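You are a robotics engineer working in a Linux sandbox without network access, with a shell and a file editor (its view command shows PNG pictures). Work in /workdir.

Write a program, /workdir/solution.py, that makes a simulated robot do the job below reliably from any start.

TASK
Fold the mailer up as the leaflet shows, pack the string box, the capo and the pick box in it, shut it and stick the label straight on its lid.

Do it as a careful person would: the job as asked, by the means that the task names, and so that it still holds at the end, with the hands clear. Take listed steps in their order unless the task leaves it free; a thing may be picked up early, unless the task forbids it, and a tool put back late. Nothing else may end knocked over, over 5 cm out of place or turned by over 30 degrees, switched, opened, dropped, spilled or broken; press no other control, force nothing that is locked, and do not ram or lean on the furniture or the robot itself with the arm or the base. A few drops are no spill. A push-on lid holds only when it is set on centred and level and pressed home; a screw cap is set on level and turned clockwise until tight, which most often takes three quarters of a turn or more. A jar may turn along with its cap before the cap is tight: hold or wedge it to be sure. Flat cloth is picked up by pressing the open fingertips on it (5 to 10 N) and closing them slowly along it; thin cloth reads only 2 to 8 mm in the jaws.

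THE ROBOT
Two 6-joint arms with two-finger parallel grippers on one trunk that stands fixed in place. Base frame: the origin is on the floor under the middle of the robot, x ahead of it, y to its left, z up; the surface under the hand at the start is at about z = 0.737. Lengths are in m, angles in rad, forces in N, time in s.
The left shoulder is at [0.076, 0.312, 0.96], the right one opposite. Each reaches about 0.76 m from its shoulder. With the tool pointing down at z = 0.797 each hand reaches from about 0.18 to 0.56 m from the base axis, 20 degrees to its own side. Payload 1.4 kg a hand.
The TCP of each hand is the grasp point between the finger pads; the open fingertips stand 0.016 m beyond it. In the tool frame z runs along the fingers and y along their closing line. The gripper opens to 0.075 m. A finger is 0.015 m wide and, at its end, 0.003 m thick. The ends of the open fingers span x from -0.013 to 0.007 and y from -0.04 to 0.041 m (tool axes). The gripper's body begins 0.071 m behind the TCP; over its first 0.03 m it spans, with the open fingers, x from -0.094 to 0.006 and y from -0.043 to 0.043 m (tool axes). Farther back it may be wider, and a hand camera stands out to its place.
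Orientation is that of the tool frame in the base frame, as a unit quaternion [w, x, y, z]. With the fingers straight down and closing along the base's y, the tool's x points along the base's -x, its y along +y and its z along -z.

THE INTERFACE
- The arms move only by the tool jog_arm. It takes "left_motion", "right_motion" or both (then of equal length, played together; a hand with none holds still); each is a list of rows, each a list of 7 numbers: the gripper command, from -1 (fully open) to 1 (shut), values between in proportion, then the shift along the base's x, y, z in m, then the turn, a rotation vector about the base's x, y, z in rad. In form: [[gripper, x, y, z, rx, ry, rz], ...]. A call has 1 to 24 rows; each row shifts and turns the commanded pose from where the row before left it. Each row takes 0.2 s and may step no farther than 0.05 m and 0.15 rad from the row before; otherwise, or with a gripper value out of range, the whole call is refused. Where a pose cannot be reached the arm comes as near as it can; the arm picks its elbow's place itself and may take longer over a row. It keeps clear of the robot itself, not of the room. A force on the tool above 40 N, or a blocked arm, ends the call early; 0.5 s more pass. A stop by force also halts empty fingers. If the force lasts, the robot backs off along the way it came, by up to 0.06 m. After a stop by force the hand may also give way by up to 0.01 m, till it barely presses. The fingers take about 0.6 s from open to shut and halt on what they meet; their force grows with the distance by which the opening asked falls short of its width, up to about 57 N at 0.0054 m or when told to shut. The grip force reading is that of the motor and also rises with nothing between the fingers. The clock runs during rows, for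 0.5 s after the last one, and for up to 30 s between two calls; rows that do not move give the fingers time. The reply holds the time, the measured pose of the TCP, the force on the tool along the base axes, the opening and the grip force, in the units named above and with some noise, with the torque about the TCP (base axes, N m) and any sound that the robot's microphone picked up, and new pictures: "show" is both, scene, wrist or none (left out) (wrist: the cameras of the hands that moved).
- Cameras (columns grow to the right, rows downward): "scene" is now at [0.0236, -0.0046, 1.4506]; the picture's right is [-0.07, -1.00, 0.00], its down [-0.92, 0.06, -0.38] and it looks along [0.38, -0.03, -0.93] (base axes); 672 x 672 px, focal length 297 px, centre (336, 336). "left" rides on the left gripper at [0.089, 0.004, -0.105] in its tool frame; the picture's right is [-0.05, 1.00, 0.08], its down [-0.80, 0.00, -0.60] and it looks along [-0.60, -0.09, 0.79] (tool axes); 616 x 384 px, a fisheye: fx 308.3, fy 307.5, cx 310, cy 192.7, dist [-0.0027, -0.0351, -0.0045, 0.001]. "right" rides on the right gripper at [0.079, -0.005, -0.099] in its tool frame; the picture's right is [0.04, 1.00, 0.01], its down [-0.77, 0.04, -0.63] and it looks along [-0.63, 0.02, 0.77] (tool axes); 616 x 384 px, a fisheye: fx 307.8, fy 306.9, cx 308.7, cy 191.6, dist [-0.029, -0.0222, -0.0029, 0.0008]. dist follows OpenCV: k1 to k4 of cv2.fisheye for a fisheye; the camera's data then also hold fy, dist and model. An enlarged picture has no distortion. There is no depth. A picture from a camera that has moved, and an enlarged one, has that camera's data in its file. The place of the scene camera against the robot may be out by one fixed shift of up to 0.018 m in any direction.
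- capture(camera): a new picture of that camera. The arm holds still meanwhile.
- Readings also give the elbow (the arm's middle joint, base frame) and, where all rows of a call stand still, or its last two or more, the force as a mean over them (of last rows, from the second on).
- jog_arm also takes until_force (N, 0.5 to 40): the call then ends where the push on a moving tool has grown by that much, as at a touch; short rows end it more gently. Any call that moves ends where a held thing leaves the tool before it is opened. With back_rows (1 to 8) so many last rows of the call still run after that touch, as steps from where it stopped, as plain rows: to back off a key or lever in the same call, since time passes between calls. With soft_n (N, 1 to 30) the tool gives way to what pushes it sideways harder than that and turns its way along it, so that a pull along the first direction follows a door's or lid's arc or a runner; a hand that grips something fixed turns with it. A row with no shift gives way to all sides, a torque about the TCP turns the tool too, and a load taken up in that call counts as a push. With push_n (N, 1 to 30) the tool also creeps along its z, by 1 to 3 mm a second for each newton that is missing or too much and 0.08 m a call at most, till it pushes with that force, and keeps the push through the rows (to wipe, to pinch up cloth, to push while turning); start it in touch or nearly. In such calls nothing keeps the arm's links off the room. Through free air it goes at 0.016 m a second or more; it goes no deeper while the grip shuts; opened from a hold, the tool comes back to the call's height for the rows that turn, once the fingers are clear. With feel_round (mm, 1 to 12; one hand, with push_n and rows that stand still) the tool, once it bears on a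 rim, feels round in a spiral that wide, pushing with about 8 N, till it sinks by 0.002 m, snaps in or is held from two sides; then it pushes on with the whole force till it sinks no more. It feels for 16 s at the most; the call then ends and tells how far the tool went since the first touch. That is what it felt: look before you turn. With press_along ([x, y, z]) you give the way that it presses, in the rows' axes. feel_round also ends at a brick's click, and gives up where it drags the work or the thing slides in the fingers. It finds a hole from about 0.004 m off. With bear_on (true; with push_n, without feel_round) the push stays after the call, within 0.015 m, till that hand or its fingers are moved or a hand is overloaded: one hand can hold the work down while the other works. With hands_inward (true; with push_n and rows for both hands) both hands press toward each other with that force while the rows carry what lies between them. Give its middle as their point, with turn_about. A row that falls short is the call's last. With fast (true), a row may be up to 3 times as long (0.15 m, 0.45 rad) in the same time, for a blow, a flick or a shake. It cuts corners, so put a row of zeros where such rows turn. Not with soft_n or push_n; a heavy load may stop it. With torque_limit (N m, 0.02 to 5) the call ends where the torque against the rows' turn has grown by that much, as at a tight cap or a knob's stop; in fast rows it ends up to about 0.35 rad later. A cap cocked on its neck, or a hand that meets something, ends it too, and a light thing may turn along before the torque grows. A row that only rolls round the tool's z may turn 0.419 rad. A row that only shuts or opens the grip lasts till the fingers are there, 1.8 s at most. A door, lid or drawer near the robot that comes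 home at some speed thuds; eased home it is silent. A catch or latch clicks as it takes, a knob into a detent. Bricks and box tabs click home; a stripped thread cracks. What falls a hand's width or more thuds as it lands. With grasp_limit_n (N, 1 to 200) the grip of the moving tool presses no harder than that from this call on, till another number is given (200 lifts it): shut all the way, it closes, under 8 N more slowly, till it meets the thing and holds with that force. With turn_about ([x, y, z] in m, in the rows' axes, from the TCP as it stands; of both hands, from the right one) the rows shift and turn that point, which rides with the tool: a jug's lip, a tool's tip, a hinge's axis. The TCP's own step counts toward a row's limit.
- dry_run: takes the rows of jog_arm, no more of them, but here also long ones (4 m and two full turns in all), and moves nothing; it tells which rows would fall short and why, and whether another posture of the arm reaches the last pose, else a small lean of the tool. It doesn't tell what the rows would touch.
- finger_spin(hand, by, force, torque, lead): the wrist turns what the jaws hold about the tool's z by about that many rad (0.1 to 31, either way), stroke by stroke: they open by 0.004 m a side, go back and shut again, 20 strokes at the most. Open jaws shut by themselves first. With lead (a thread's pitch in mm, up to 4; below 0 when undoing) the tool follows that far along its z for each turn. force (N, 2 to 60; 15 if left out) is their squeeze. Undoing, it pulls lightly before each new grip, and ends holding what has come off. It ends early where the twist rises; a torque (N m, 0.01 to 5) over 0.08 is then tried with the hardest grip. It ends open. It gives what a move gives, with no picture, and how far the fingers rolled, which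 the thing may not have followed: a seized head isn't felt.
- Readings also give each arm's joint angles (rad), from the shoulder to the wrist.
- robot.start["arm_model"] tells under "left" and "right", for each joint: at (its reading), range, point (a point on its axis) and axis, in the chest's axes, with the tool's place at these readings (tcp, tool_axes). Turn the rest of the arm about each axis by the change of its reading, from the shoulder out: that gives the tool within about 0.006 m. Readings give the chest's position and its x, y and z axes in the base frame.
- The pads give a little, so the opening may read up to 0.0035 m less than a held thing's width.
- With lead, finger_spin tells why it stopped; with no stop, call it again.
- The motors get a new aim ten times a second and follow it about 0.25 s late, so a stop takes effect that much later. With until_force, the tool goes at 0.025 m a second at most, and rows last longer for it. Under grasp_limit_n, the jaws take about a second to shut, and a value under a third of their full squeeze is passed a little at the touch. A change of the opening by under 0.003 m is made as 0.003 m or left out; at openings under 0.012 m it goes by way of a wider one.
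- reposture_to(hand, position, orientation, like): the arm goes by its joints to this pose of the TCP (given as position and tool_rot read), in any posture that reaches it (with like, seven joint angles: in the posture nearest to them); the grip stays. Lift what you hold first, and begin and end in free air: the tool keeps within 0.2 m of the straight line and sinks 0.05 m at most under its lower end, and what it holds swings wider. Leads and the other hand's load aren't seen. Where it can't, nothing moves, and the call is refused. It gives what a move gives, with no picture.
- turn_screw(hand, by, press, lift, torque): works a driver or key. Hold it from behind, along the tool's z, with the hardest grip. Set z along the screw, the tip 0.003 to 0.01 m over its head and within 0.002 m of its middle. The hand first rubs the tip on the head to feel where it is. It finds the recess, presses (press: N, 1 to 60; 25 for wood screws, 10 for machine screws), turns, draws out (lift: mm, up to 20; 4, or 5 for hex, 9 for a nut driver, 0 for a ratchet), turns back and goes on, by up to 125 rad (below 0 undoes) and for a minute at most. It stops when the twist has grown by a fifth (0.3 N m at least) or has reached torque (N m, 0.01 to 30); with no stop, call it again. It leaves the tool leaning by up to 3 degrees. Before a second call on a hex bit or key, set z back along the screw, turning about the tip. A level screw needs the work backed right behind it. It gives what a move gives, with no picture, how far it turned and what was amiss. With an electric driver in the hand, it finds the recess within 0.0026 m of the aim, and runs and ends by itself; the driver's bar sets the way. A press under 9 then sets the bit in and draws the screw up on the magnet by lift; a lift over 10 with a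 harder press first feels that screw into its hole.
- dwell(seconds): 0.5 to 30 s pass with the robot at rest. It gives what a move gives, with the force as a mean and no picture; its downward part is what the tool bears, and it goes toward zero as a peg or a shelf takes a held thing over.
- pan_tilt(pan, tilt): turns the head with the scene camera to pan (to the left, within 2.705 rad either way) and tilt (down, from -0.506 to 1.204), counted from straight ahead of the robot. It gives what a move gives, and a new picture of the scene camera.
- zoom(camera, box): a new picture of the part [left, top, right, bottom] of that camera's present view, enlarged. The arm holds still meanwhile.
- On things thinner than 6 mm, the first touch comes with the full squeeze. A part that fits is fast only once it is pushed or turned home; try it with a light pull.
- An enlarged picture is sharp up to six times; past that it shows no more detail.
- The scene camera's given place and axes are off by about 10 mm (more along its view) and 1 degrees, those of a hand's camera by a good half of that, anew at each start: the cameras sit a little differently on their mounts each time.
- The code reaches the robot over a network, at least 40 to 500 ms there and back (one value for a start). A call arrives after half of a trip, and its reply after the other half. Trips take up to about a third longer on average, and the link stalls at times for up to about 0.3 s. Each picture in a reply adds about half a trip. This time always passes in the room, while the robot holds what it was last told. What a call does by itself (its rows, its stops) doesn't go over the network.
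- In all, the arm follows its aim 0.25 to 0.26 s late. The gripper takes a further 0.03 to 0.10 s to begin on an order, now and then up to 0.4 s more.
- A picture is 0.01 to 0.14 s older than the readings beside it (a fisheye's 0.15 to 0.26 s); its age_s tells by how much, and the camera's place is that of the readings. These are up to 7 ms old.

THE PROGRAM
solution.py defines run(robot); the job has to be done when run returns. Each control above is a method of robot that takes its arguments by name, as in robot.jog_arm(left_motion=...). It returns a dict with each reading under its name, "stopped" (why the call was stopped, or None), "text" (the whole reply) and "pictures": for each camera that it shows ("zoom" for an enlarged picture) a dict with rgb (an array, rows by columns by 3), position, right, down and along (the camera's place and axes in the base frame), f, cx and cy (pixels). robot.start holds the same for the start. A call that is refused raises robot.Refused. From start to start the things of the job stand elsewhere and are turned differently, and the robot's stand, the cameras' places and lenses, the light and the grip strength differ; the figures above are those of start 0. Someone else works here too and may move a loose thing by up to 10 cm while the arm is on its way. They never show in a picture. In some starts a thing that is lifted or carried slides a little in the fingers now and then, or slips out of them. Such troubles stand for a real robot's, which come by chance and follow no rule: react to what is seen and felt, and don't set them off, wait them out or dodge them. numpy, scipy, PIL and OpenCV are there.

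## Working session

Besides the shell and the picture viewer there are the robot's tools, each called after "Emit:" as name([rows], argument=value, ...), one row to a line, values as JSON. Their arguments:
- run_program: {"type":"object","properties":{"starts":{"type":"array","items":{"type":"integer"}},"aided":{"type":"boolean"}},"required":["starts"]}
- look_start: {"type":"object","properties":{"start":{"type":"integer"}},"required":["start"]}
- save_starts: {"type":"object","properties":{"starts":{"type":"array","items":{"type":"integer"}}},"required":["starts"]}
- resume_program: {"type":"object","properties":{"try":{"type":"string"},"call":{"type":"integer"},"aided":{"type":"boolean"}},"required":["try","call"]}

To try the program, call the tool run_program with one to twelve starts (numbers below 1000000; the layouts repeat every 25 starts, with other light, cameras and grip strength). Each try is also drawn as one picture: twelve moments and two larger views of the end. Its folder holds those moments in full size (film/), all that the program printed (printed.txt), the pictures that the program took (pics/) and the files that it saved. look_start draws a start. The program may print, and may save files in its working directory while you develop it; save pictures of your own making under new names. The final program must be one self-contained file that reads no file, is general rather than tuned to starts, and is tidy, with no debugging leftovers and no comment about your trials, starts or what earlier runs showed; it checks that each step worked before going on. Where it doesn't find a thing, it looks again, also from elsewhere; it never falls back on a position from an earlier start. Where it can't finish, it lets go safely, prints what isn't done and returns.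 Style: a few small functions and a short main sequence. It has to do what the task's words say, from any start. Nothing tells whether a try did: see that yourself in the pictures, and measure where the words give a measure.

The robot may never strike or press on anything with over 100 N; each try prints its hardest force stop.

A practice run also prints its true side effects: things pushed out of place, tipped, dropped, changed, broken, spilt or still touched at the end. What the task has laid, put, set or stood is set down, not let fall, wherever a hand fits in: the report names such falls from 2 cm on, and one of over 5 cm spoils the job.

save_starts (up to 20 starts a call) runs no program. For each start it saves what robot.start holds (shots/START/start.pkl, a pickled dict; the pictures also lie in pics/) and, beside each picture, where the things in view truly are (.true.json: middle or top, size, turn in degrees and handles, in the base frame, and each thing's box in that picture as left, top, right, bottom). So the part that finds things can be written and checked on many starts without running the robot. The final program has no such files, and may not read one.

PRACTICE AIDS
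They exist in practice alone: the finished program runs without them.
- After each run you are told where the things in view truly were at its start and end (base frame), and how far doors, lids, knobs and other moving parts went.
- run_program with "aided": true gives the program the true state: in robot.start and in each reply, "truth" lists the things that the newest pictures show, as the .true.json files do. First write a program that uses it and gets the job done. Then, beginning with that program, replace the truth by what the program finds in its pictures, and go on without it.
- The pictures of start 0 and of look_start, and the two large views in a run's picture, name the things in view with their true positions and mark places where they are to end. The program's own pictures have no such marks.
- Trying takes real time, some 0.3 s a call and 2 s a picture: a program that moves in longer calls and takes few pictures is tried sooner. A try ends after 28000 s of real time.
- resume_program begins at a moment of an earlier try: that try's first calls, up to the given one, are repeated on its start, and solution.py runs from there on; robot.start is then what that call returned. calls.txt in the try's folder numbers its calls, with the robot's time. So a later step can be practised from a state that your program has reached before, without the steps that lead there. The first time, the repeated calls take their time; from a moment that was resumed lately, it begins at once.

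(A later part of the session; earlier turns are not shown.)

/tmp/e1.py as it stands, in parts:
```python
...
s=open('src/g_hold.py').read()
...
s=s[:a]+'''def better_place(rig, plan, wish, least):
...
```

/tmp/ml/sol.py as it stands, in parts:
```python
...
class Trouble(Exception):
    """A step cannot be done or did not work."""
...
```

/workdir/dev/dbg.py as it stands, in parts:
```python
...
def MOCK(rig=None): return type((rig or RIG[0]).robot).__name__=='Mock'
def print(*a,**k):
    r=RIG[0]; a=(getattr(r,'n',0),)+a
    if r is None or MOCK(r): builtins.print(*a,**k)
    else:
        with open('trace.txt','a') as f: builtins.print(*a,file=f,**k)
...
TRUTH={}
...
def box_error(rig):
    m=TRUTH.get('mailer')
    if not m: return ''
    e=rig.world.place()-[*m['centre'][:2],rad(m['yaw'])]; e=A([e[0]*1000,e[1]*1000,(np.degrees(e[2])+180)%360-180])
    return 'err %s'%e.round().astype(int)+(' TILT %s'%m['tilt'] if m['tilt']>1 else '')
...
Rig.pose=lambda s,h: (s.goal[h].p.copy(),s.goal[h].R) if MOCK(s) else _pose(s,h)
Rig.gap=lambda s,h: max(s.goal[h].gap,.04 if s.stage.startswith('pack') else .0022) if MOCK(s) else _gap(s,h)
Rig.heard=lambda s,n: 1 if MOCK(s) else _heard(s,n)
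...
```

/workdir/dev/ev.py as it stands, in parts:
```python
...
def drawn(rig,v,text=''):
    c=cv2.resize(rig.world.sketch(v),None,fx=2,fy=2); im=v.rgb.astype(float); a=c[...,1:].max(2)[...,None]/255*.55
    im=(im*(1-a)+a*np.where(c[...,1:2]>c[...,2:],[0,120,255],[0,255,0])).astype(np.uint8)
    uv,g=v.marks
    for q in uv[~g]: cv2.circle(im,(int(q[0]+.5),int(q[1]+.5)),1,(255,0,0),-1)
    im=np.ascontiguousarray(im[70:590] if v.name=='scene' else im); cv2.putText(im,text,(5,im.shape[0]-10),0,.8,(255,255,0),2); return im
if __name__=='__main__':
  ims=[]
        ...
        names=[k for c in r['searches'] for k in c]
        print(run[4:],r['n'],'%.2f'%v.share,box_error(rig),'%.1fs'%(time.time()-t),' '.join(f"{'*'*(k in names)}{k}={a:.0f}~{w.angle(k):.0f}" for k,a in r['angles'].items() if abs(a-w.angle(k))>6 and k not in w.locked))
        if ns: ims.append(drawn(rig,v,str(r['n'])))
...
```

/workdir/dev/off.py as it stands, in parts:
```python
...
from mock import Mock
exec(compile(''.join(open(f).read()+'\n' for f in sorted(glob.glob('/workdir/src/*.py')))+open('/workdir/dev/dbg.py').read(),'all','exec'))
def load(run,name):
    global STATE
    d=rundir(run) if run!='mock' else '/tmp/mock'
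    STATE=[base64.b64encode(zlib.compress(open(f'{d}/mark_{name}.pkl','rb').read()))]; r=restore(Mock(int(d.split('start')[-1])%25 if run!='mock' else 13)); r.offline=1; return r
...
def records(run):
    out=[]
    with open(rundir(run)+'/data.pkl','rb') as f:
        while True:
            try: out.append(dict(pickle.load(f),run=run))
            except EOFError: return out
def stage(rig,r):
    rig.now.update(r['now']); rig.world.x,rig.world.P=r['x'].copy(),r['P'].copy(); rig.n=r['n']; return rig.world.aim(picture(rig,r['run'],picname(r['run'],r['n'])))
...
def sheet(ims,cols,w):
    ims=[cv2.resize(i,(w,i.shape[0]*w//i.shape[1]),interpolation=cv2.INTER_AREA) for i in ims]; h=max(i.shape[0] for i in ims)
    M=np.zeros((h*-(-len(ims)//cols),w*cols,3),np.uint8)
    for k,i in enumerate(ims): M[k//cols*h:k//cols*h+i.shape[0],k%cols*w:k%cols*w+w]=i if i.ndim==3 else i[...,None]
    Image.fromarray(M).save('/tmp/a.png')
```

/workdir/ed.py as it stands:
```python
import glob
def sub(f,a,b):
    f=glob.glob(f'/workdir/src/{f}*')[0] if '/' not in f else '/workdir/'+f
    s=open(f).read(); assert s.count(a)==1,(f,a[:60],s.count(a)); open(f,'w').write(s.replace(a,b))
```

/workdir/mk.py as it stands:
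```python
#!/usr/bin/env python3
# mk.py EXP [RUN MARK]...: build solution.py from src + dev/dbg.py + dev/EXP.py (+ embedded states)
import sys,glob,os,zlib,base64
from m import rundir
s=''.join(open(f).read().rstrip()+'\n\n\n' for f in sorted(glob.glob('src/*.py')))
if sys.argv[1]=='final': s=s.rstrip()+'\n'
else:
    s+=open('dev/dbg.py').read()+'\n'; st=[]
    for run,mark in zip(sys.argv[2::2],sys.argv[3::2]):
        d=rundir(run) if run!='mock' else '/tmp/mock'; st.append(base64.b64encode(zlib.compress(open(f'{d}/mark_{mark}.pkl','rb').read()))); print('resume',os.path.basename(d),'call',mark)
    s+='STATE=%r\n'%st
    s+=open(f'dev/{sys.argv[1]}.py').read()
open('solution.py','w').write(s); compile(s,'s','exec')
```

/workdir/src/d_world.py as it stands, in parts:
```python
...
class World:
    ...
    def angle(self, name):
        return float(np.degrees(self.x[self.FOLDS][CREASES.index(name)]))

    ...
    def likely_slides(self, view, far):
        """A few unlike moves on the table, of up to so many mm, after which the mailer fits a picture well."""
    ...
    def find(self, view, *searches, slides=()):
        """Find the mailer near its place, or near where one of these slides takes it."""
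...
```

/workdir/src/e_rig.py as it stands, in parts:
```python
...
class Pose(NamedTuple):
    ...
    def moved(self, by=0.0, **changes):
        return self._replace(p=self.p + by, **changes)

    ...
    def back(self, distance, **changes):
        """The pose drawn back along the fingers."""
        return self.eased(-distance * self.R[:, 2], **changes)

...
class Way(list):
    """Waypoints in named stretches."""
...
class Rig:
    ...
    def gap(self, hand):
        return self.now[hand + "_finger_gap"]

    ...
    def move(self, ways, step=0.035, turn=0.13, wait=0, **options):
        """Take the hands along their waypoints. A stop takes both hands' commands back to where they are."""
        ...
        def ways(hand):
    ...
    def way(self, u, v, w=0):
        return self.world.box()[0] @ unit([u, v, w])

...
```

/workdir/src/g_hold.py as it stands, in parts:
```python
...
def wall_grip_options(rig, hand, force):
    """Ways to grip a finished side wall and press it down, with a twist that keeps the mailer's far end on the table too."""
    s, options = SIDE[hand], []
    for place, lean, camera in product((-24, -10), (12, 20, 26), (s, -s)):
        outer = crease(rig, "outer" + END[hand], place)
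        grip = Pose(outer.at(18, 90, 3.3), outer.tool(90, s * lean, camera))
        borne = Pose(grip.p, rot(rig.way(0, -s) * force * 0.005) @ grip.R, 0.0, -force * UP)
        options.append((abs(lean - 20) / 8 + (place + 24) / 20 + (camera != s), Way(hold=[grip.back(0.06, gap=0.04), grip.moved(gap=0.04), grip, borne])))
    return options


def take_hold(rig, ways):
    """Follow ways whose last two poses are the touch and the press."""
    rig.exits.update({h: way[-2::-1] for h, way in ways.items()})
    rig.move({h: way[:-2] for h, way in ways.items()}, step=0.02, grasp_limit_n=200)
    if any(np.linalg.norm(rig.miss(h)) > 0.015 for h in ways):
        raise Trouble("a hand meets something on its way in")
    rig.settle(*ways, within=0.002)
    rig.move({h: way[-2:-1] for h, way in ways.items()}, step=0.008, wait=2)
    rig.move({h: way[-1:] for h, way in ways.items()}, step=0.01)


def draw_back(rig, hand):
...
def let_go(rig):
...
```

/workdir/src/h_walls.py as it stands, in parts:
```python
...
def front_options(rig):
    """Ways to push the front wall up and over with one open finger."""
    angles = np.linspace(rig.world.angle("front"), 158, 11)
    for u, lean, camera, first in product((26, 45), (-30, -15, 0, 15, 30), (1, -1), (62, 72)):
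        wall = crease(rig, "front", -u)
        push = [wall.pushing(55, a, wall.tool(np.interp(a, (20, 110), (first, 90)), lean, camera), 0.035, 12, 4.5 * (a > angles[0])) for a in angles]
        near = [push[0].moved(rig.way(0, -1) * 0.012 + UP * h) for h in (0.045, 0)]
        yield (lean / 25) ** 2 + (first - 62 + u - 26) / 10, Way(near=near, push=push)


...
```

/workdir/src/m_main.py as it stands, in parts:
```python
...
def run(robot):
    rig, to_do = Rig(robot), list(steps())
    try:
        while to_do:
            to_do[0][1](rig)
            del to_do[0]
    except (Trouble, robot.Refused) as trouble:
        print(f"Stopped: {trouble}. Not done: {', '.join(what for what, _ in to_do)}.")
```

```bash
cd /workdir && python3 - <<'E'
from ed import sub
sub('h_','rig.world.angle("front"), 158, 11)','rig.world.angle("front"), 163, 11)')
sub('g_','''        options.append((abs(lean - 20) / 8 + (place + 24) / 20 + (camera != s), Way(hold=[grip.back(0.06, gap=0.04), grip.moved(gap=0.04), grip, borne])))
''','''        options.append((abs(lean - 20) / 8 + (place + 24) / 20 + (camera != s), Way(
            hold=[grip.back(0.06, gap=0.04), grip.back(0.03, gap=0.04), grip.moved(gap=0.028), grip, borne])))
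''')
sub('g_','''    rig.move({h: way[-2:-1] for h, way in ways.items()}, step=0.008, wait=2)
''','''    rig.move({h: way[-2:-1] for h, way in ways.items()}, step=0.008, wait=2)
    if any(way[0].gap and not 0.005 < rig.gap(h) < 0.016 for h, way in ways.items()):
        raise Trouble("the side wall is not in the fingers")
''')
sub('m_','''        print(f"Stopped: {trouble}. Not done: {', '.join(what for what, _ in to_do)}.")
''','''        with suppress(Trouble, robot.Refused):
            let_go(rig)
        print(f"Stopped: {trouble}. Not done: {', '.join(what for what, _ in to_do)}.")
''')
sub('dev/dbg.py',"max(s.goal[h].gap,.04 if s.stage.startswith('pack') else .0022) if MOCK(s)","max(s.goal[h].gap,.009 if any(f.name=='take_hold' for f in traceback.extract_stack()) else .04 if s.stage.startswith('pack') else .0022) if MOCK(s)")
E
cat src/d_world.py
```

```text
# ---------------------------------------------------------------- what the pictures tell

def hand_blocks(gap):
    """Corners of the convex blocks that make up a hand, from the point between the fingertips (m)."""
    def block(*slices):
        return A([(x, y, z) for z, xs, ys in slices for x in xs for y in ys]) / 1000
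    g = gap * 500
    return [block((0, (-6, 7), (s * g, s * (g + 2.5))), (-20, (-21, 7), (s * g, s * (g + 6))),
                  (-72, (-80, 7), (s * g, s * (g + 26))), (-87, (-90, 7), (s * g, s * (g + 26)))) for s in (1, -1)] + [
        block((-85, (-93, 9), (-max(45, g + 28), max(45, g + 28))), (-112, (-93, 9), (-45, 45))),
        block((-112, (-75, -9), (-33, 33)), (-215, (-75, -9), (-33, 33))),
        block((-140, (-12, -10), (-7, 7)), (-152, (-12, -10), (-7, 7)), (-120, (85, 87), (-7, 7)), (-135, (95, 97), (-7, 7))),
        block((-108, (70, 112), (-22, 22)), (-152, (70, 112), (-22, 22)))]


HAND_CORNERS, CORNER_SPREAD = (np.concatenate(hand_blocks(gap))[np.r_[8:16, 24:64]] for gap in (0, 0.075))
CORNER_SPREAD = (CORNER_SPREAD - HAND_CORNERS) / 0.075
WIDE = 16, 10, 6, 4, 2.5, 2         # how far an edge is sought in each round of a fit, in pixels


class Outline(NamedTuple):
    """Edge samples in a picture: number, pixel, outward normal, offset from the card's middle plane, and whether a cut face shows."""
    k: np.ndarray
    uv: np.ndarray
    n: np.ndarray
    lift: np.ndarray
    cut: np.ndarray


class World:
    """A running estimate, with its covariance, of the arms' and cameras' errors and of the mailer's state."""

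    OFFSET = {"left": slice(0, 6), "right": slice(6, 12)}           # joint offsets
    PLAY = {"left": slice(12, 18), "right": slice(18, 24)}          # the joints' play in the newest picture
    MOUNT = {"left": slice(24, 30), "right": slice(30, 36), "scene": slice(36, 42)}
    BOX = slice(42, 48)                                             # x, y, z, two tilts, yaw
    PLACE = [42, 43, 47]                                            # x, y, yaw
    STAND = {"left": slice(48, 54), "right": slice(54, 60)}         # shift and turn of a whole arm
    FOLDS = slice(60, 60 + len(CREASES))
    SLIDES = np.eye(FOLDS.stop)[PLACE] * [[0.001], [0.001], [0.005]]        # the mailer's least moves on the table
    HOME = {"left": A([0.4, 0.28, 0.8]), "right": A([0.4, -0.28, 0.8])}     # where the readings are truest

    def __init__(self, arms):
        self.arms, self.locked = arms, {}       # the angles of the creases that cannot move any more
        joints, mount, stand = rad([0.5, 0.5, 0.5, 2, 2, 2.2]), [0.004, 0.004, 0.008] + [0.007] * 3, [0.0025] * 3 + [0.005, 0.005, 0]
        spread = np.r_[joints, joints, np.zeros(12), mount, mount, 0.012, 0.012, 0.018, [0.015] * 3, np.zeros(6), stand, stand, np.zeros(len(CREASES))]
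        self.x, ties = np.zeros(len(spread)), np.eye(len(spread))
        for hand, arm in arms.items():
            q = arm.inverse(self.HOME[hand], DOWN)
            p, _, points, axes = arm.forward(q)
            lever = np.cross(axes, points - p).T
            ties[self.STAND[hand], self.OFFSET[hand]][:3] = lever
            self.x[self.STAND[hand]] = [*(lever @ arm.sag(q)), -0.0035 * SIDE[hand], -0.011, 0]
        self.P = ties * (spread ** 2 + 1e-12) @ ties.T

    def reset(self, index, value, spread):
        self.x[index] = value
        self.P[index, :] = self.P[:, index] = 0
        k = np.arange(len(self.x))[index]
        self.P[k, k] = np.square(spread) + 1e-12

    def loosen(self, shift=0.004, turn=2.0):
        """Allow for the mailer having slid on the table."""
        self.P[self.PLACE, self.PLACE] += A([shift, shift, rad(turn)]) ** 2

    def expect(self, **degrees):
        self.x = self.x + self.bending(**{name: angle - self.angle(name) for name, angle in degrees.items()})

    def fix(self, **degrees):
        self.expect(**degrees)
        self.locked.update(degrees)

    def angle(self, name):
        return float(np.degrees(self.x[self.FOLDS][CREASES.index(name)]))

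    def box(self, x=None):
        b = (self.x if x is None else x)[self.BOX]
        return rot([0, 0, b[5]]) @ rot([b[3], b[4], 0]), b[:3].copy()

    def place(self):
        return self.x[self.PLACE]

    def panels(self, x=None):
        return fold((self.x if x is None else x)[self.FOLDS], *self.box(x))

    def card(self, without=(), stages=6, **degrees):
        """Points all over the mailer with these crease angles, and at some stages on the way there."""
        now = self.x[self.FOLDS]
        later = [rad(degrees[name]) if name in degrees else angle for name, angle in zip(CREASES, now)]
        return np.concatenate([PANEL_POINTS[name] @ R.T + t for angles in np.linspace(later, now, stages if degrees else 1)
                               for name, (R, t) in fold(angles, *self.box()).items() if name not in without])

    def true_pose(self, hand, q, p, R, x=None, bend=None):
        """Where something that rides on a hand truly is, given where the readings put it."""
        x = self.x if x is None else x
        arm = self.arms[hand]
        p0, R0 = arm.forward(q)[:2]
        p1, R1 = arm.forward(q + x[self.OFFSET[hand]] + x[self.PLAY[hand]] + (arm.sag(q) if bend is None else bend))[:2]
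        home, shift, turn = self.HOME[hand], x[self.STAND[hand]][:3], rot(x[self.STAND[hand]][3:])
        return home + shift + turn @ (p1 + R1 @ R0.T @ (p - p0) - home), turn @ R1 @ R0.T @ R

    def joints_for(self, hand, p, R, force):
        """The joint commands that bring the fingertips to true poses and make them press, but for the arm's weight."""
        home, shift, turn = self.HOME[hand], self.x[self.STAND[hand]][:3], rot(self.x[self.STAND[hand]][3:])
        q = self.arms[hand].inverse(home + (p - home - shift) @ turn, turn.T @ R)
        return q + self.arms[hand].give(q, force) - self.x[self.OFFSET[hand]]

    def aim(self, view, x=None):
        """Put a picture's camera where it truly was."""
        x = self.x if x is None else x
        p, R = view.told
        if view.name in HANDS:
            p, R = self.true_pose(view.name, view.q[view.name], p, R, x, view.bend)
        mount = x[self.MOUNT[view.name]]
        view.p, view.R = p + R @ mount[:3], R @ rot(mount[3:])
        return view

    def update(self, measure, active, weigh):
        """One step of an iterated Kalman filter; self.prior holds the belief before the measurement."""
        x0, P0 = self.prior
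        miss = measure(self.x)
        J = np.zeros((len(miss), len(x0)))
        for k in active:
            J[:, k] = (measure(self.x + 1e-5 * (np.arange(len(x0)) == k)) - miss) / 1e-5
        step = np.zeros(len(x0))
        for _ in range(5):
            Jw = J.T * weigh(miss + J @ step)
            P = np.linalg.solve(np.eye(len(x0)) + P0 @ Jw @ J, P0)
            step = x0 - self.x - P @ Jw @ (miss + J @ (x0 - self.x))
        self.x, self.P = self.x + step, (P + P.T) / 2
        return miss + J @ step

    def free(self, *slices):
        """The numbers in these parts of the state that are not known exactly."""
        k = np.concatenate([np.arange(len(self.x))[s] for s in slices])
        return k[np.diag(self.prior[1])[k] > 1e-10]

    def edges(self, x=None):
        """Points, directions and outward normals of the edge samples, and their panels' normals."""
        moves = list(self.panels(x).values())
        R, t = A([m[0] for m in moves])[EDGE_PANEL], A([m[1] for m in moves])[EDGE_PANEL]
        way = np.einsum("nij,nj->ni", R, EDGE_WAY)
        return np.einsum("nij,nj->ni", R, EDGE_POINT) + t, way, np.cross(way, R[:, :, 2]), R[:, :, 2]

    def card_along(self, origin, X):
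        """For the rays from origin through X: how far along (X is at 1) they first meet a panel."""
        best = np.full(len(X), np.inf)
        for name, (R, t) in self.panels().items():
            o, d = (origin - t) @ R, (X - origin) @ R
            s = (CARD / 2000 - o[2]) / np.where(np.abs(d[:, 2]) < 1e-9, 1e-9, d[:, 2])
            hit, poly = (o[:2] + s[:, None] * d[:, :2]) * 1000, A(PANELS[name][3], float)
            a, b = poly[None], np.roll(poly, -1, 0)[None]
            u, v = hit[:, :1], hit[:, 1:]
            crossed = ((a[..., 1] > v) != (b[..., 1] > v)) & (
                u < a[..., 0] + (v - a[..., 1]) * (b[..., 0] - a[..., 0]) / (b[..., 1] - a[..., 1] + 1e-9))
            best = np.where((crossed.sum(1) % 2 == 1) & (s > 0) & (s < best), s, best)
        return best

    def hand_mask(self, view):
        """The pixels of a picture that the hands and wrists may cover."""
        mask = np.zeros(view.rgb.shape[:2], np.uint8)
        for hand in HANDS:
            points = self.arms[hand].forward(view.q[hand] + self.x[self.OFFSET[hand]])[2] + self.x[self.STAND[hand]][:3]
            p, R = self.true_pose(hand, view.q[hand], *view.tools[hand])
            blocks = [p + b @ R.T for b in hand_blocks(view.gap[hand])[:3 if hand == view.name else None]]
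            if hand != view.name:
                cube = A([(x, y, z) for x in (-1, 1) for y in (-1, 1) for z in (-1, 1)]) * 0.036
                blocks += [np.r_[points[j] + cube, points[j + 1] + cube] for j in (2, 3, 4)]
            for b in blocks:
                if (((b - view.p) @ view.R[:, 2]) > 0.005).all():
                    uv = np.clip(view.project(b), -5000, 5000)
                    cv2.fillConvexPoly(mask, cv2.convexHull(uv.astype(np.int32)), 1)
        return cv2.dilate(mask, np.ones((7, 7), np.uint8))

    def outline_in(self, view):
        """The mailer's edge samples that a picture shows: those against the room and the cut faces that look at the camera."""
        X, way, out, normal = self.edges()
        uv = self.aim(view).project(X)
        along = unit(view.project(X + way * 1e-3) - uv + 1e-9)
        n = np.c_[along[:, 1], -along[:, 0]]
        n *= np.sign(((view.project(X + out * 1e-3) - uv) * n).sum(1) + 1e-9)[:, None]
        sight, reach = unit(view.p - X), np.linalg.norm(view.p - X, axis=1)
        facing, end_on = (normal * sight).sum(1), (out * sight).sum(1)
        cut = ~EDGE_CREASE & (end_on > 0.55) & (X[:, 2] > self.box()[1][2] + 0.007)
        lift = np.where(end_on > 0, -1 * EDGE_CREASE, 1) * np.sign(facing) * CARD / 2000
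        if view.hands is None:
            view.hands = self.hand_mask(view)
        k = np.flatnonzero(view.sees(uv) & (sample(view.hands, uv) == 0))
        beyond = view.p + view.ray(uv[k] + n[k] * 0.003 * view.f[0] / reach[k, None])
        k = k[cut[k] | (np.abs(facing[k]) > 0.12) & (self.card_along(view.p, beyond) == np.inf)]
        k = k[(1 - self.card_along(view.p, X[k] - out[k] * 1e-3 * ~cut[k, None])) * reach[k] < 0.004]
        return Outline(k, view.project(X[k] + normal[k] * lift[k, None]), n[k], lift[k, None], cut[k])

    def see(self, view, reaches=WIDE[1:], turn=0.0):
        """Fit the mailer's outline to a picture; tells whether most of it was found."""
        own = [self.MOUNT[view.name]]
        if view.name in HANDS:
            self.reset(self.PLAY[view.name], 0, rad([0.15, 0.08, 0.08, 0.2, 0.15, 0.3]))
            own += [self.OFFSET[view.name], self.STAND[view.name], self.PLAY[view.name]]
        self.prior = self.x.copy(), self.P.copy()
        active = self.free(*own, self.BOX, self.FOLDS)
        self.x[own[0]][3:] += turn
        for reach in reaches:
            k, uv, n, lift, cut = self.outline_in(view)
            s = np.arange(-reach, reach + 0.1, 0.25)
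            strength = view.edge_strength(uv + n * s[:, None, None], n, cut)
            best = strength.argmax(0)
            found = (strength.max(0) > 0.1) & (best > 0) & (best < len(s) - 1)
            target = uv + n * (s[best] - 0.2 * ~cut)[:, None]

            def measure(x):
                X, _, _, normal = self.edges(x)
                return ((self.aim(view, x).project(X[k] + normal[k] * lift) - target) * n).sum(1)[found]
            miss = self.update(measure, active, lambda r: 0.5 / (1 + (r / (reach / 3)) ** 2) ** 2)
        found[found] = np.abs(miss) < 1.3
        view.marks, view.share = (uv, found), found.sum() / max(len(k), 40)
        if view.share < 0.55:
            self.x, self.P = self.prior
        self.aim(view)
        return view.share >= 0.55

    def search_turn(self, view):
        """The turn of a camera that best lays the mailer's outline on the picture."""
        (uv, n), brown, options = self.outline_in(view)[1:3], cv2.GaussianBlur(view.cues[0], (0, 0), 2), []
        shifts = np.stack(np.meshgrid(*[np.arange(-42, 43, 3)] * 2), -1).reshape(-1, 1, 2)
        for roll in rad(np.arange(-6, 7, 2)):
            rolled = view.project(view.p + view.ray(uv) @ rot(view.R[:, 2] * roll))
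            score = np.clip(sample(brown, rolled + shifts - 4 * n) - sample(brown, rolled + shifts + 4 * n), 0, 0.35).sum(1)
            du, dv = shifts[score.argmax(), 0] / view.f
            options.append((score.max(), dv, -du, -roll))
        return A(max(options)[1:])

    def sketch(self, view):
        """The mailer's faces, creases and cut edges as a picture would show them, at half its size."""
        canvas, shapes = np.zeros(view.clues.shape, np.uint8), [SIDES[name] @ R.T + t for name, (R, t) in self.panels().items()]
        eye = self.aim(view).p
        for name, shape in sorted(zip(PANELS, shapes), key=lambda s: (3 * s[1][..., 2] - np.linalg.norm(s[1] - eye, axis=-1)).mean()):
            lines, bent, slots = np.int32(view.project(shape) * 8 - 3.5), SIDE_BENT[name], 4 * len(SLOTS) * (name == "floor")
            cv2.fillPoly(canvas, [lines[slots:, 0].copy()], (255, 0, 0), cv2.LINE_AA, 4)
            cv2.polylines(canvas, list(lines[bent]), False, (160, 255, 0), 1, cv2.LINE_AA, 4)
            cv2.polylines(canvas, list(lines[~bent]), False, (160, 0, 255), 1, cv2.LINE_AA, 4)
        return canvas

    def scores(self, view, changes):
        """How well the mailer fits a picture after each of these changes to the state."""
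        if view.hands is None:
            view.hands = self.hand_mask(self.aim(view))
        clues, start, scores = view.clues * (view.hands[::2, ::2, None] == 0), self.x, []
        for change in changes:
            self.x = start + change
            scores.append(np.vdot(self.sketch(view).astype(np.float32), clues) / 255)
        self.x = start
        return A(scores)

    def search(self, view, changes, price=0.0):
        """Make the best of these changes; each has its price."""
        self.x = self.x + changes[(self.scores(view, changes) - price).argmax()]

    def likely_slides(self, view, far):
        """A few unlike moves on the table, of up to so many mm, after which the mailer fits a picture well."""
        slides = A(list(product(*[range(-far, far + 1, 20)] * 2, range(-150, 151, 30))))
        scores = self.scores(view, slides @ self.SLIDES)
        for _ in range(6):
            best = slides[scores.argmax()]
            scores[np.abs(slides - best).max(1) < 35] = -np.inf
            yield best @ self.SLIDES

    def nudge(self, view, ways, scales):
        """Search along each of these ways through the state in turn, in ever finer steps."""
        for scale, way in product(scales, ways):
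            steps = np.arange(-4, 5) * scale
            self.search(view, np.outer(steps, way), 0.5 * np.abs(steps))

    def bending(self, **degrees):
        """The change of the state that bends these creases by so much."""
        return np.r_[np.zeros(self.FOLDS.start), rad([degrees.get(name, 0) for name in CREASES])]

    def search_folds(self, view, choices):
        """Of the angles to choose from for each crease, take those that best fit a picture."""
        bends = A(list(product(*choices.values()))) - [self.angle(name) for name in choices]
        self.search(view, [self.bending(**dict(zip(choices, bend))) for bend in bends], 0.2 * np.abs(bends).sum(1))

    def raised(self):
        return [name for name, (R, t) in self.panels().items() if (PANEL_POINTS[name] @ R[2] + t[2]).max() > self.box()[1][2] + 0.007]

    def bend_to(self, view, searches, slides, scales):
        """Fit the raised panels to a picture near their angles, after choosing from the angles that the searches hold."""
        for choices in searches:
            self.search_folds(view, choices)
        loose = [name for name in self.raised() if name not in self.locked]
        bends = [self.bending(**{name: 1}) for name in loose] + [
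            self.bending(**{a: 1, b: -1.4}) for a, b in (("back", "lid"), ("outerL", "topL"), ("outerR", "topR")) if a in loose]
        self.nudge(view, [*bends, *slides], scales)

    def find(self, view, *searches, slides=()):
        """Find the mailer near its place, or near where one of these slides takes it."""
        self.expect(**self.locked)
        start, found = self.x, []
        for slide, folds_first in product([0, *slides], (False, True)):
            self.x = start + slide
            if folds_first:
                self.bend_to(view, searches, [], (5,))
            self.nudge(view, self.SLIDES, (8, 4, 2, 1))
            self.bend_to(view, searches, self.SLIDES / 2, (5, 2, 1))
            found, self.x = found + [self.x - start], start
        self.search(view, found)
        self.reset(self.FOLDS, self.x[self.FOLDS], rad(1.5) * np.isin(CREASES, self.raised()))
        self.loosen()
        return self.see(view, WIDE[3:])

    def see_fingertips(self, views):
        """Tie a hand's camera to its open fingertips, from those pictures that show them against the card."""
        view = views[-1]
        p, R = view.tools[view.name]
        tips = A([p + R @ [0.0065, s * (view.gap[view.name] / 2 + 0.002), 0] for s in (-1, 1)])

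        def predict(x):
            mount = x[self.MOUNT[view.name]]
            view.p, view.R = view.told[0] + view.told[1] @ mount[:3], view.told[1] @ rot(mount[3:])
            return view.project(tips)
        found = []
        for uv in predict(self.x):
            window = uv + A([(du, dv) for du in (-22, 0, 22) for dv in (-22, 0, 22)])
            clear = [v for v in views if (self.card_along(self.aim(v).p, v.p + v.ray(window)) < np.inf).all()]
            found.append(np.median([find_fingertip(v.rgb, uv) for v in clear], axis=0) if clear else [np.nan] * 2)
        found = A(found)
        use = ~np.isnan(found)
        self.prior = self.x.copy(), self.P.copy()
        self.update(lambda x: (predict(x) - found)[use], self.free(self.MOUNT[view.name]), lambda r: 2 / (1 + (r / 8) ** 2))
        return use.all()


def find_fingertip(rgb, uv):
    """The top of the dark finger near uv, seen against card."""
    u, v = np.round(uv).astype(int) - 22
    crop = rgb[v:v + 52, u:u + 44].astype(np.float32)
    red = cv2.resize(cv2.GaussianBlur(crop[..., 0] * 1.5 - crop[..., 2], (0, 0), 0.6), None, fx=4, fy=4, interpolation=cv2.INTER_CUBIC)
    dark = red < (np.percentile(red[-40:], 10) + np.median(red[:40])) / 2
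    _, labels, stats, _ = cv2.connectedComponentsWithStats(dark.astype(np.uint8))
    rows, cols = np.nonzero(labels == 1 + stats[1:, cv2.CC_STAT_AREA].argmax())
    return A([u + (cols[rows < rows.min() + 5].mean() + 0.5) / 4 - 0.5, v + rows.min() / 4 - 0.5])


class View(Camera):
    """A picture together with the robot's readings at that moment."""

    def __init__(self, picture, name, readings, arms):
        super().__init__(picture)
        self.name, self.told, self.hands = name, (self.p, self.R), None
        self.q = {h: A(readings[h + "_joint angles"])[JOINTS] for h in HANDS}
        self.gap = {h: readings[h + "_finger_gap"] for h in HANDS}
        self.tools = {h: read_pose(readings, h) for h in HANDS}
        self.bend = arms[name].sag(self.q[name]) if name in HANDS else None

    @cached_property
    def cues(self):
        return brownness(self.rgb), flutes(self.rgb)

    @cached_property
    def clues(self):
        """How much each pixel, at half the picture's size, speaks for or against a face of card, a crease and a cut edge."""
        brown, light = self.cues[0], np.log(cv2.GaussianBlur(self.rgb.astype(np.float32), (0, 0), 0.8) + 20)
        glare = np.exp(2 * np.clip(light[..., 0] - np.percentile(light[..., 0], 35) - 0.2, 0, 0.4))      # it bleaches the card
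        card = (brown - np.percentile(brown, 40)) * glare - 0.14
        fine = cv2.GaussianBlur(np.abs(light - cv2.GaussianBlur(light, (0, 0), 2)).sum(2), (0, 0), 1.8) + 1e-3
        fine = np.log(fine / np.median(fine))
        clues = np.stack([np.clip(card * 6, -0.5, 0.5), np.clip(fine - 0.5, -0.5, 0.7), np.clip(fine - 1.4, -1, 1.6)], -1)
        return cv2.resize(clues, None, fx=0.5, fy=0.5, interpolation=cv2.INTER_AREA)

    def edge_strength(self, uv, n, cut):
        """How much the picture looks like the card's edge at these pixels: dark flutes for a cut face, else a step from brown."""
        brown, dark = self.cues
        return np.where(cut, 2 * sample(dark, uv), sample(brown, uv - n) - sample(brown, uv + n))


def read_pose(readings, hand):
    R = Rotation.from_quat(np.roll(readings[hand + "_tool_rot"], -1)).as_matrix()
    return A(readings[hand + "_position"]) + R @ TIP, R
```

```bash
cd /workdir && cat > /tmp/t2.py <<'E'
exec(open('/workdir/dev/ev.py').read().split("if __name__")[0])
run='109_start5'; rig=load(run,0); w=rig.world; ims=[]
for r in records(run):
    if r['n'] not in (621,640) or r['searches'] is None: continue
    v=stage(rig,r); w.locked=r.get('locked') or {}; TRUTH['mailer']=r['box']; start=w.x.copy()
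    t=time.time(); ok=w.find(v,*r['searches']); print(r['n'],ok,'%.2f'%v.share,box_error(rig),'%.0fs'%(time.time()-t))
    for far in (120,280):
        w.x=start.copy(); t=time.time()
        walls=[{name: range(0, 101, 3)} for name in ("front", "back", "lid") if name not in w.locked and far > 200]
        ok=w.find(v,*walls,*r['searches'],slides=list(w.likely_slides(v,far))); print(far,ok,'%.2f'%v.share,box_error(rig),'%.0fs'%(time.time()-t),' '.join(f"{k}={a:.0f}~{w.angle(k):.0f}" for k,a in r['angles'].items() if abs(a-w.angle(k))>6))
    ims.append(drawn(rig,v))
sheet(ims,2,500)
E
(S=5 ./mo all > /tmp/m5.txt 2>&1 &) ; OMP_NUM_THREADS=1 python3 /tmp/t2.py; sleep 45; grep -E "END|ERROR|plan [0-9][0-9]" /tmp/m5.txt
```

```text
621 False 0.04 err [ 21  44 -27] 1s
120 True 0.74 err [0 0 0] 7s 
280 True 0.74 err [0 0 0] 13s 
640 False 0.02 err [-40  46 -27] 1s
120 True 0.65 err [-1  1  0] 7s 
280 True 0.67 err [-1  1  0] 13s 
```

```bash
cd /workdir && sleep 60; grep -E "END|ERROR|plan [0-9][0-9]" /tmp/m5.txt; tail -2 /tmp/m5.txt; ./mk.py all
```

```text
190   plan 11 8s l[-153  -99   62] t32@-120 c@-163 | r[58 -4 21] t43@-38 c@-105
203   plan 19 21s l[-167   86   62] t32@160 c@-82 | r[58 -4 21] t43@-38 c@-105
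229   plan 31 51s r[158  91  61] t32@-20 c@-100 | l[-40  -4  21] t30@-98 c@-98
242   plan 36 9s l[-195   -8   25] t10@-127 c@-89 | r[58 -4 21] t30@-98 c@-132
265   plan 24 6s l[-131  -32   69] t28@-99 c@-87 | r[58 -4 21] t30@-98 c@-132
288   plan 29 6s r[195  -8  25] t10@-53 c@-91 | l[-95 -45  76] t20@-90 c@-90
405   plan 10 1s l[-137   65  183] t25@178 c@-180 | r[93 99 69] t52@1 c@-89
508 END ok t=928 real 144 cpu 145
508 END ok t=928 real 144 cpu 145
mock calls 508 t 928.3999999999997
```

Emit:
run_program(starts=[0,1,2,3,5,7,9,12,13,16,20,22], aided=true)

```text
start 0: the program ran to its end; ended at 1106 s after 594 calls; force stops 1, the hardest at 40 N; side effects: none; picture: runs/118_start0/film.png
truly, at the start (base frame, m): mailer middle [0.401, -0.107, 0.739], turned -34.0 degrees; string box middle [0.373, 0.289, 0.752], turned -86.0 degrees; mailer inside top [0.403, -0.104, 0.74], turned -34.0 degrees; capo middle [0.459, 0.3, 0.753], turned -82.0 degrees; pick box middle [0.559, 0.306, 0.753], turned -177.0 degrees; label middle [0.484, -0.361, 0.812], turned -83.0 degrees; mailer left front ear middle [0.251, -0.112, 0.739], turned to -0.0 degrees (shut 90.0, open 0.0); mailer left outer wall middle [0.296, -0.037, 0.739], turned to 0.0 degrees (shut 90.0, open 0.0); mailer left wall top middle [0.27, -0.02, 0.739], turned to 0.0 degrees (shut 90.0, open 0.0); mailer left inner wall middle [0.245, -0.003, 0.739], turned to 0.0 degrees (shut 90.0, open 0.0); mailer front wall middle [0.352, -0.181, 0.739], turned to 0.0 degrees (shut 90.0, open 0.0); mailer left back ear middle [0.348, 0.034, 0.739], turned to 0.0 degrees (shut 90.0, open 0.0); mailer back wall middle [0.45, -0.033, 0.739], turned to -0.0 degrees (shut 90.0, open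 0.0); mailer left lid wing middle [0.41, 0.101, 0.739], turned to 0.0 degrees (shut 90.0, open 0.0); mailer right front ear middle [0.454, -0.248, 0.739], turned to -0.0 degrees (shut 90.0, open 0.0); black player clock key middle [0.105, 0.75, 0.788], slid to -0.0 (shut 0.0, open 0.003)
truly, at the end (base frame, m): mailer middle [0.466, -0.036, 0.739], turned -87.0 degrees; string box middle [0.373, 0.289, 0.752], turned -86.0 degrees; mailer inside top [0.47, -0.036, 0.74], turned -87.0 degrees; capo middle [0.459, 0.3, 0.753], turned -82.0 degrees; pick box middle [0.559, 0.306, 0.753], turned -177.0 degrees; label middle [0.484, -0.361, 0.812], turned -83.0 degrees; empty can middle [0.146, -0.712, 0.953], turned -176.0 degrees; empty can middle [0.061, -0.719, 0.953], turned -176.0 degrees; chess clock middle [0.047, 0.74, 0.752], turned -171.0 degrees; spares tray middle [0.459, 0.3, 0.742], turned -82.0 degrees; label feeder middle [0.522, -0.356, 0.775], turned -83.0 degrees; mailer right inner wall middle [0.477, -0.223, 0.74], turned to 0.2 degrees (shut 90.0, open 0.0)
truly, parts that move: mailer left front ear turns from 90 (shut) to 0 (open) degrees: -0 at the start, -24 to 162.1 on the way, 89.5 at the end; mailer left outer wall turns from 90 (shut) to 0 (open) degrees: 0 at the start, -2.5 to 95.3 on the way, 89.5 at the end; mailer left wall top turns from 90 (shut) to 0 (open) degrees: 0 at the start, 0 to 157.1 on the way, 82.9 at the end; mailer left inner wall turns from 90 (shut) to 0 (open) degrees: 0 at the start, -5.4 to 112.1 on the way, 96.3 at the end; mailer front wall turns from 90 (shut) to 0 (open) degrees: 0 at the start, 0 to 144.4 on the way, 87.6 at the end; mailer left back ear turns from 90 (shut) to 0 (open) degrees: 0 at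 the start, -29.2 to 170.9 on the way, 89.5 at the end; mailer back wall turns from 90 (shut) to 0 (open) degrees: -0 at the start, -0 to 148.1 on the way, 88.9 at the end; mailer left lid wing turns from 90 (shut) to 0 (open) degrees: 0 at the start, 0 to 4.5 on the way, 1.3 at the end

start 1: the program ran to its end; ended at 1107 s after 594 calls; force stops 0; side effects: none; picture: runs/118_start1/film.png
truly, at the start (base frame, m): mailer middle [0.498, 0.035, 0.74], turned 36.0 degrees; string box middle [0.445, 0.419, 0.753], turned -82.0 degrees; mailer inside top [0.496, 0.038, 0.741], turned 36.0 degrees; capo middle [0.532, 0.436, 0.754], turned -79.0 degrees; pick box middle [0.627, 0.438, 0.753], turned -5.0 degrees; label middle [0.649, -0.198, 0.813], turned -86.0 degrees; mailer left inner wall middle [0.346, -0.075, 0.74], turned to -0.0 degrees (shut 90.0, open 0.0); mailer left wall top middle [0.371, -0.057, 0.74], turned to 0.0 degrees (shut 90.0, open 0.0); mailer left back ear middle [0.348, 0.034, 0.74], turned to 0.0 degrees (shut 90.0, open 0.0); mailer left outer wall middle [0.396, -0.039, 0.74], turned to -0.0 degrees (shut 90.0, open 0.0); mailer left lid wing middle [0.307, 0.116, 0.74], turned to 0.0 degrees (shut 90.0, open 0.0); mailer tuck flap middle [0.346, 0.246, 0.74], turned to 0.0 degrees (shut 90.0, open 0.0); mailer left front ear middle [0.45, -0.108, 0.74], turned to -0.0 degrees (shut 90.0, open 0.0); mailer lid middle [0.395, 0.178, 0.74], turned to -0.0 degrees (shut 90.0, open 0.0); mailer back wall middle [0.446, 0.107, 0.74], turned to -0.0 degrees (shut 90.0, open 0.0); mailer right lid wing middle [0.481, 0.242, 0.74], turned to 0.0 degrees (shut 90.0, open 0.0)
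truly, at the end (base frame, m): mailer middle [0.459, -0.013, 0.74], turned -103.0 degrees; string box middle [0.472, 0.452, 0.753], turned -79.0 degrees; mailer inside top [0.463, -0.013, 0.741], turned -103.0 degrees; capo middle [0.532, 0.437, 0.754], turned -79.0 degrees; pick box middle [0.627, 0.438, 0.753], turned -5.0 degrees; label middle [0.649, -0.198, 0.813], turned -86.0 degrees; empty can middle [0.35, -0.655, 0.956], turned -169.0 degrees; empty can middle [0.266, -0.671, 0.956], turned -169.0 degrees; mailer right lid wing middle [0.497, -0.131, 0.857], turned to 0.1 degrees (shut 90.0, open 0.0); black player clock key middle [0.192, 0.771, 0.787], slid to -0.0 (shut 0.0, open 0.003); clock reset key middle [0.135, 0.774, 0.784], slid to -0.0 (shut 0.0, open 0.003); mailer right wall top middle [0.438, -0.105, 0.796], turned to 81.9 degrees (shut 90.0, open 0.0); mailer right outer wall middle [0.437, -0.108, 0.768], turned to 89.5 degrees (shut 90.0, open 0.0); white player clock key middle [0.078, 0.776, 0.787], slid to -0.0 (shut 0.0, open 0.003); mailer right inner wall middle [0.438, -0.102, 0.769], turned to 97.3 degrees (shut 90.0, open 0.0); chess clock middle [0.135, 0.774, 0.752], turned 177.0 degrees
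truly, parts that move: mailer left inner wall turns from 90 (shut) to 0 (open) degrees: -0 at the start, -5.3 to 110.6 on the way, 90.2 at the end; mailer left wall top turns from 90 (shut) to 0 (open) degrees: 0 at the start, 0 to 157.4 on the way, 89.1 at the end; mailer left back ear turns from 90 (shut) to 0 (open) degrees: 0 at the start, -43.7 to 167.8 on the way, 89.5 at the end; mailer left outer wall turns from 90 (shut) to 0 (open) degrees: -0 at the start, -2.6 to 90.7 on the way, 89.5 at the end; mailer left lid wing turns from 90 (shut) to 0 (open) degrees: 0 at the start, 0 to 6.7 on the way, 2.9 at the end; mailer tuck flap turns from 90 (shut) to 0 (open) degrees: 0 at the start, 0 to 0.1 on the way, 0.1 at the end; mailer left front ear turns from 90 (shut) to 0 (open) degrees: -0 at the start, -27.9 to 167.3 on the way, 89.5 at the end; mailer lid turns from 90 (shut) to 0 (open) degrees: -0 at the start, -0.1 to 8.5 on the way, 0.2 at the end

start 2: the program ran to its end; ended at 822 s after 414 calls; force stops 0; side effects: none; picture: runs/118_start2/film.png
truly, at the start (base frame, m): mailer middle [0.359, 0.099, 0.748], turned -66.0 degrees; string box middle [0.312, 0.398, 0.762], turned -82.0 degrees; mailer inside top [0.363, 0.101, 0.749], turned -66.0 degrees; capo middle [0.39, 0.413, 0.762], turned -79.0 degrees; pick box middle [0.471, 0.404, 0.762], turned 101.0 degrees; label middle [0.503, -0.22, 0.821], turned -81.0 degrees; spares tray middle [0.39, 0.413, 0.752], turned -79.0 degrees; mailer left inner wall middle [0.282, 0.27, 0.748], turned to 0.0 degrees (shut 90.0, open 0.0); mailer left wall top middle [0.294, 0.242, 0.748], turned to 0.0 degrees (shut 90.0, open 0.0); mailer left back ear middle [0.389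, 0.247, 0.748], turned to 0.0 degrees (shut 90.0, open 0.0); mailer left outer wall middle [0.307, 0.214, 0.748], turned to 0.0 degrees (shut 90.0, open 0.0); mailer left lid wing middle [0.477, 0.27, 0.748], turned to 0.0 degrees (shut 90.0, open 0.0); label feeder middle [0.541, -0.214, 0.784], turned -81.0 degrees; mailer left front ear middle [0.229, 0.174, 0.748], turned to -0.0 degrees (shut 90.0, open 0.0); mailer back wall middle [0.44, 0.136, 0.748], turned to -0.0 degrees (shut 90.0, open 0.0); mailer right front ear middle [0.329, -0.048, 0.748], turned to -0.0 degrees (shut 90.0, open 0.0)
truly, at the end (base frame, m): mailer middle [0.491, 0.084, 0.748], turned -73.0 degrees; string box middle [0.312, 0.398, 0.762], turned -82.0 degrees; mailer inside top [0.494, 0.085, 0.75], turned -73.0 degrees; capo middle [0.39, 0.413, 0.762], turned -79.0 degrees; pick box middle [0.471, 0.404, 0.762], turned 101.0 degrees; label middle [0.503, -0.22, 0.821], turned -81.0 degrees; spares tray middle [0.39, 0.413, 0.752], turned -79.0 degrees; empty can middle [0.21, -0.656, 0.96], turned -169.0 degrees; label feeder middle [0.541, -0.214, 0.784], turned -81.0 degrees; mailer left inner wall middle [0.435, 0.263, 0.749], turned to 1.1 degrees (shut 90.0, open 0.0); black player clock key middle [-0.009, 0.747, 0.794], slid to -0.0 (shut 0.0, open 0.003); mailer left front ear middle [0.391, 0.181, 0.774], turned to -7.6 degrees (shut 90.0, open 0.0); mailer left wall top middle [0.444, 0.234, 0.748], turned to 1.1 degrees (shut 90.0, open 0.0); mailer right front ear middle [0.459, -0.053, 0.774], turned to -16.3 degrees (shut 90.0, open 0.0); mailer left lid wing middle [0.505, 0.201, 0.864], turned to 1.5 degrees (shut 90.0, open 0.0); mailer left outer wall middle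 [0.453, 0.204, 0.748], turned to -0.0 degrees (shut 90.0, open 0.0)
truly, parts that move: mailer left inner wall turns from 90 (shut) to 0 (open) degrees: 0 at the start, 0 to 1.2 on the way, 1.1 at the end; mailer left wall top turns from 90 (shut) to 0 (open) degrees: 0 at the start, 0 to 1.3 on the way, 1.1 at the end; mailer left back ear turns from 90 (shut) to 0 (open) degrees: 0 at the start, -64.6 to 56 on the way, -34.6 at the end; mailer left outer wall turns from 90 (shut) to 0 (open) degrees: 0 at the start, -1.7 to 0.1 on the way, -0 at the end; mailer left lid wing turns from 90 (shut) to 0 (open) degrees: 0 at the start, 0 to 4.6 on the way, 1.5 at the end; mailer left front ear turns from 90 (shut) to 0 (open) degrees: -0 at the start, -33.7 to 57 on the way, -7.6 at the end; mailer back wall turns from 90 (shut) to 0 (open) degrees: -0 at the start, -0 to 157.9 on the way, 95.7 at the end; mailer right front ear turns from 90 (shut) to 0 (open) degrees: -0 at the start, -32.9 to -0 on the way, -16.3 at the end

start 3: the program ran to its end; ended at 1516 s after 802 calls; force stops 0; side effects: none; picture: runs/118_start3/film.png
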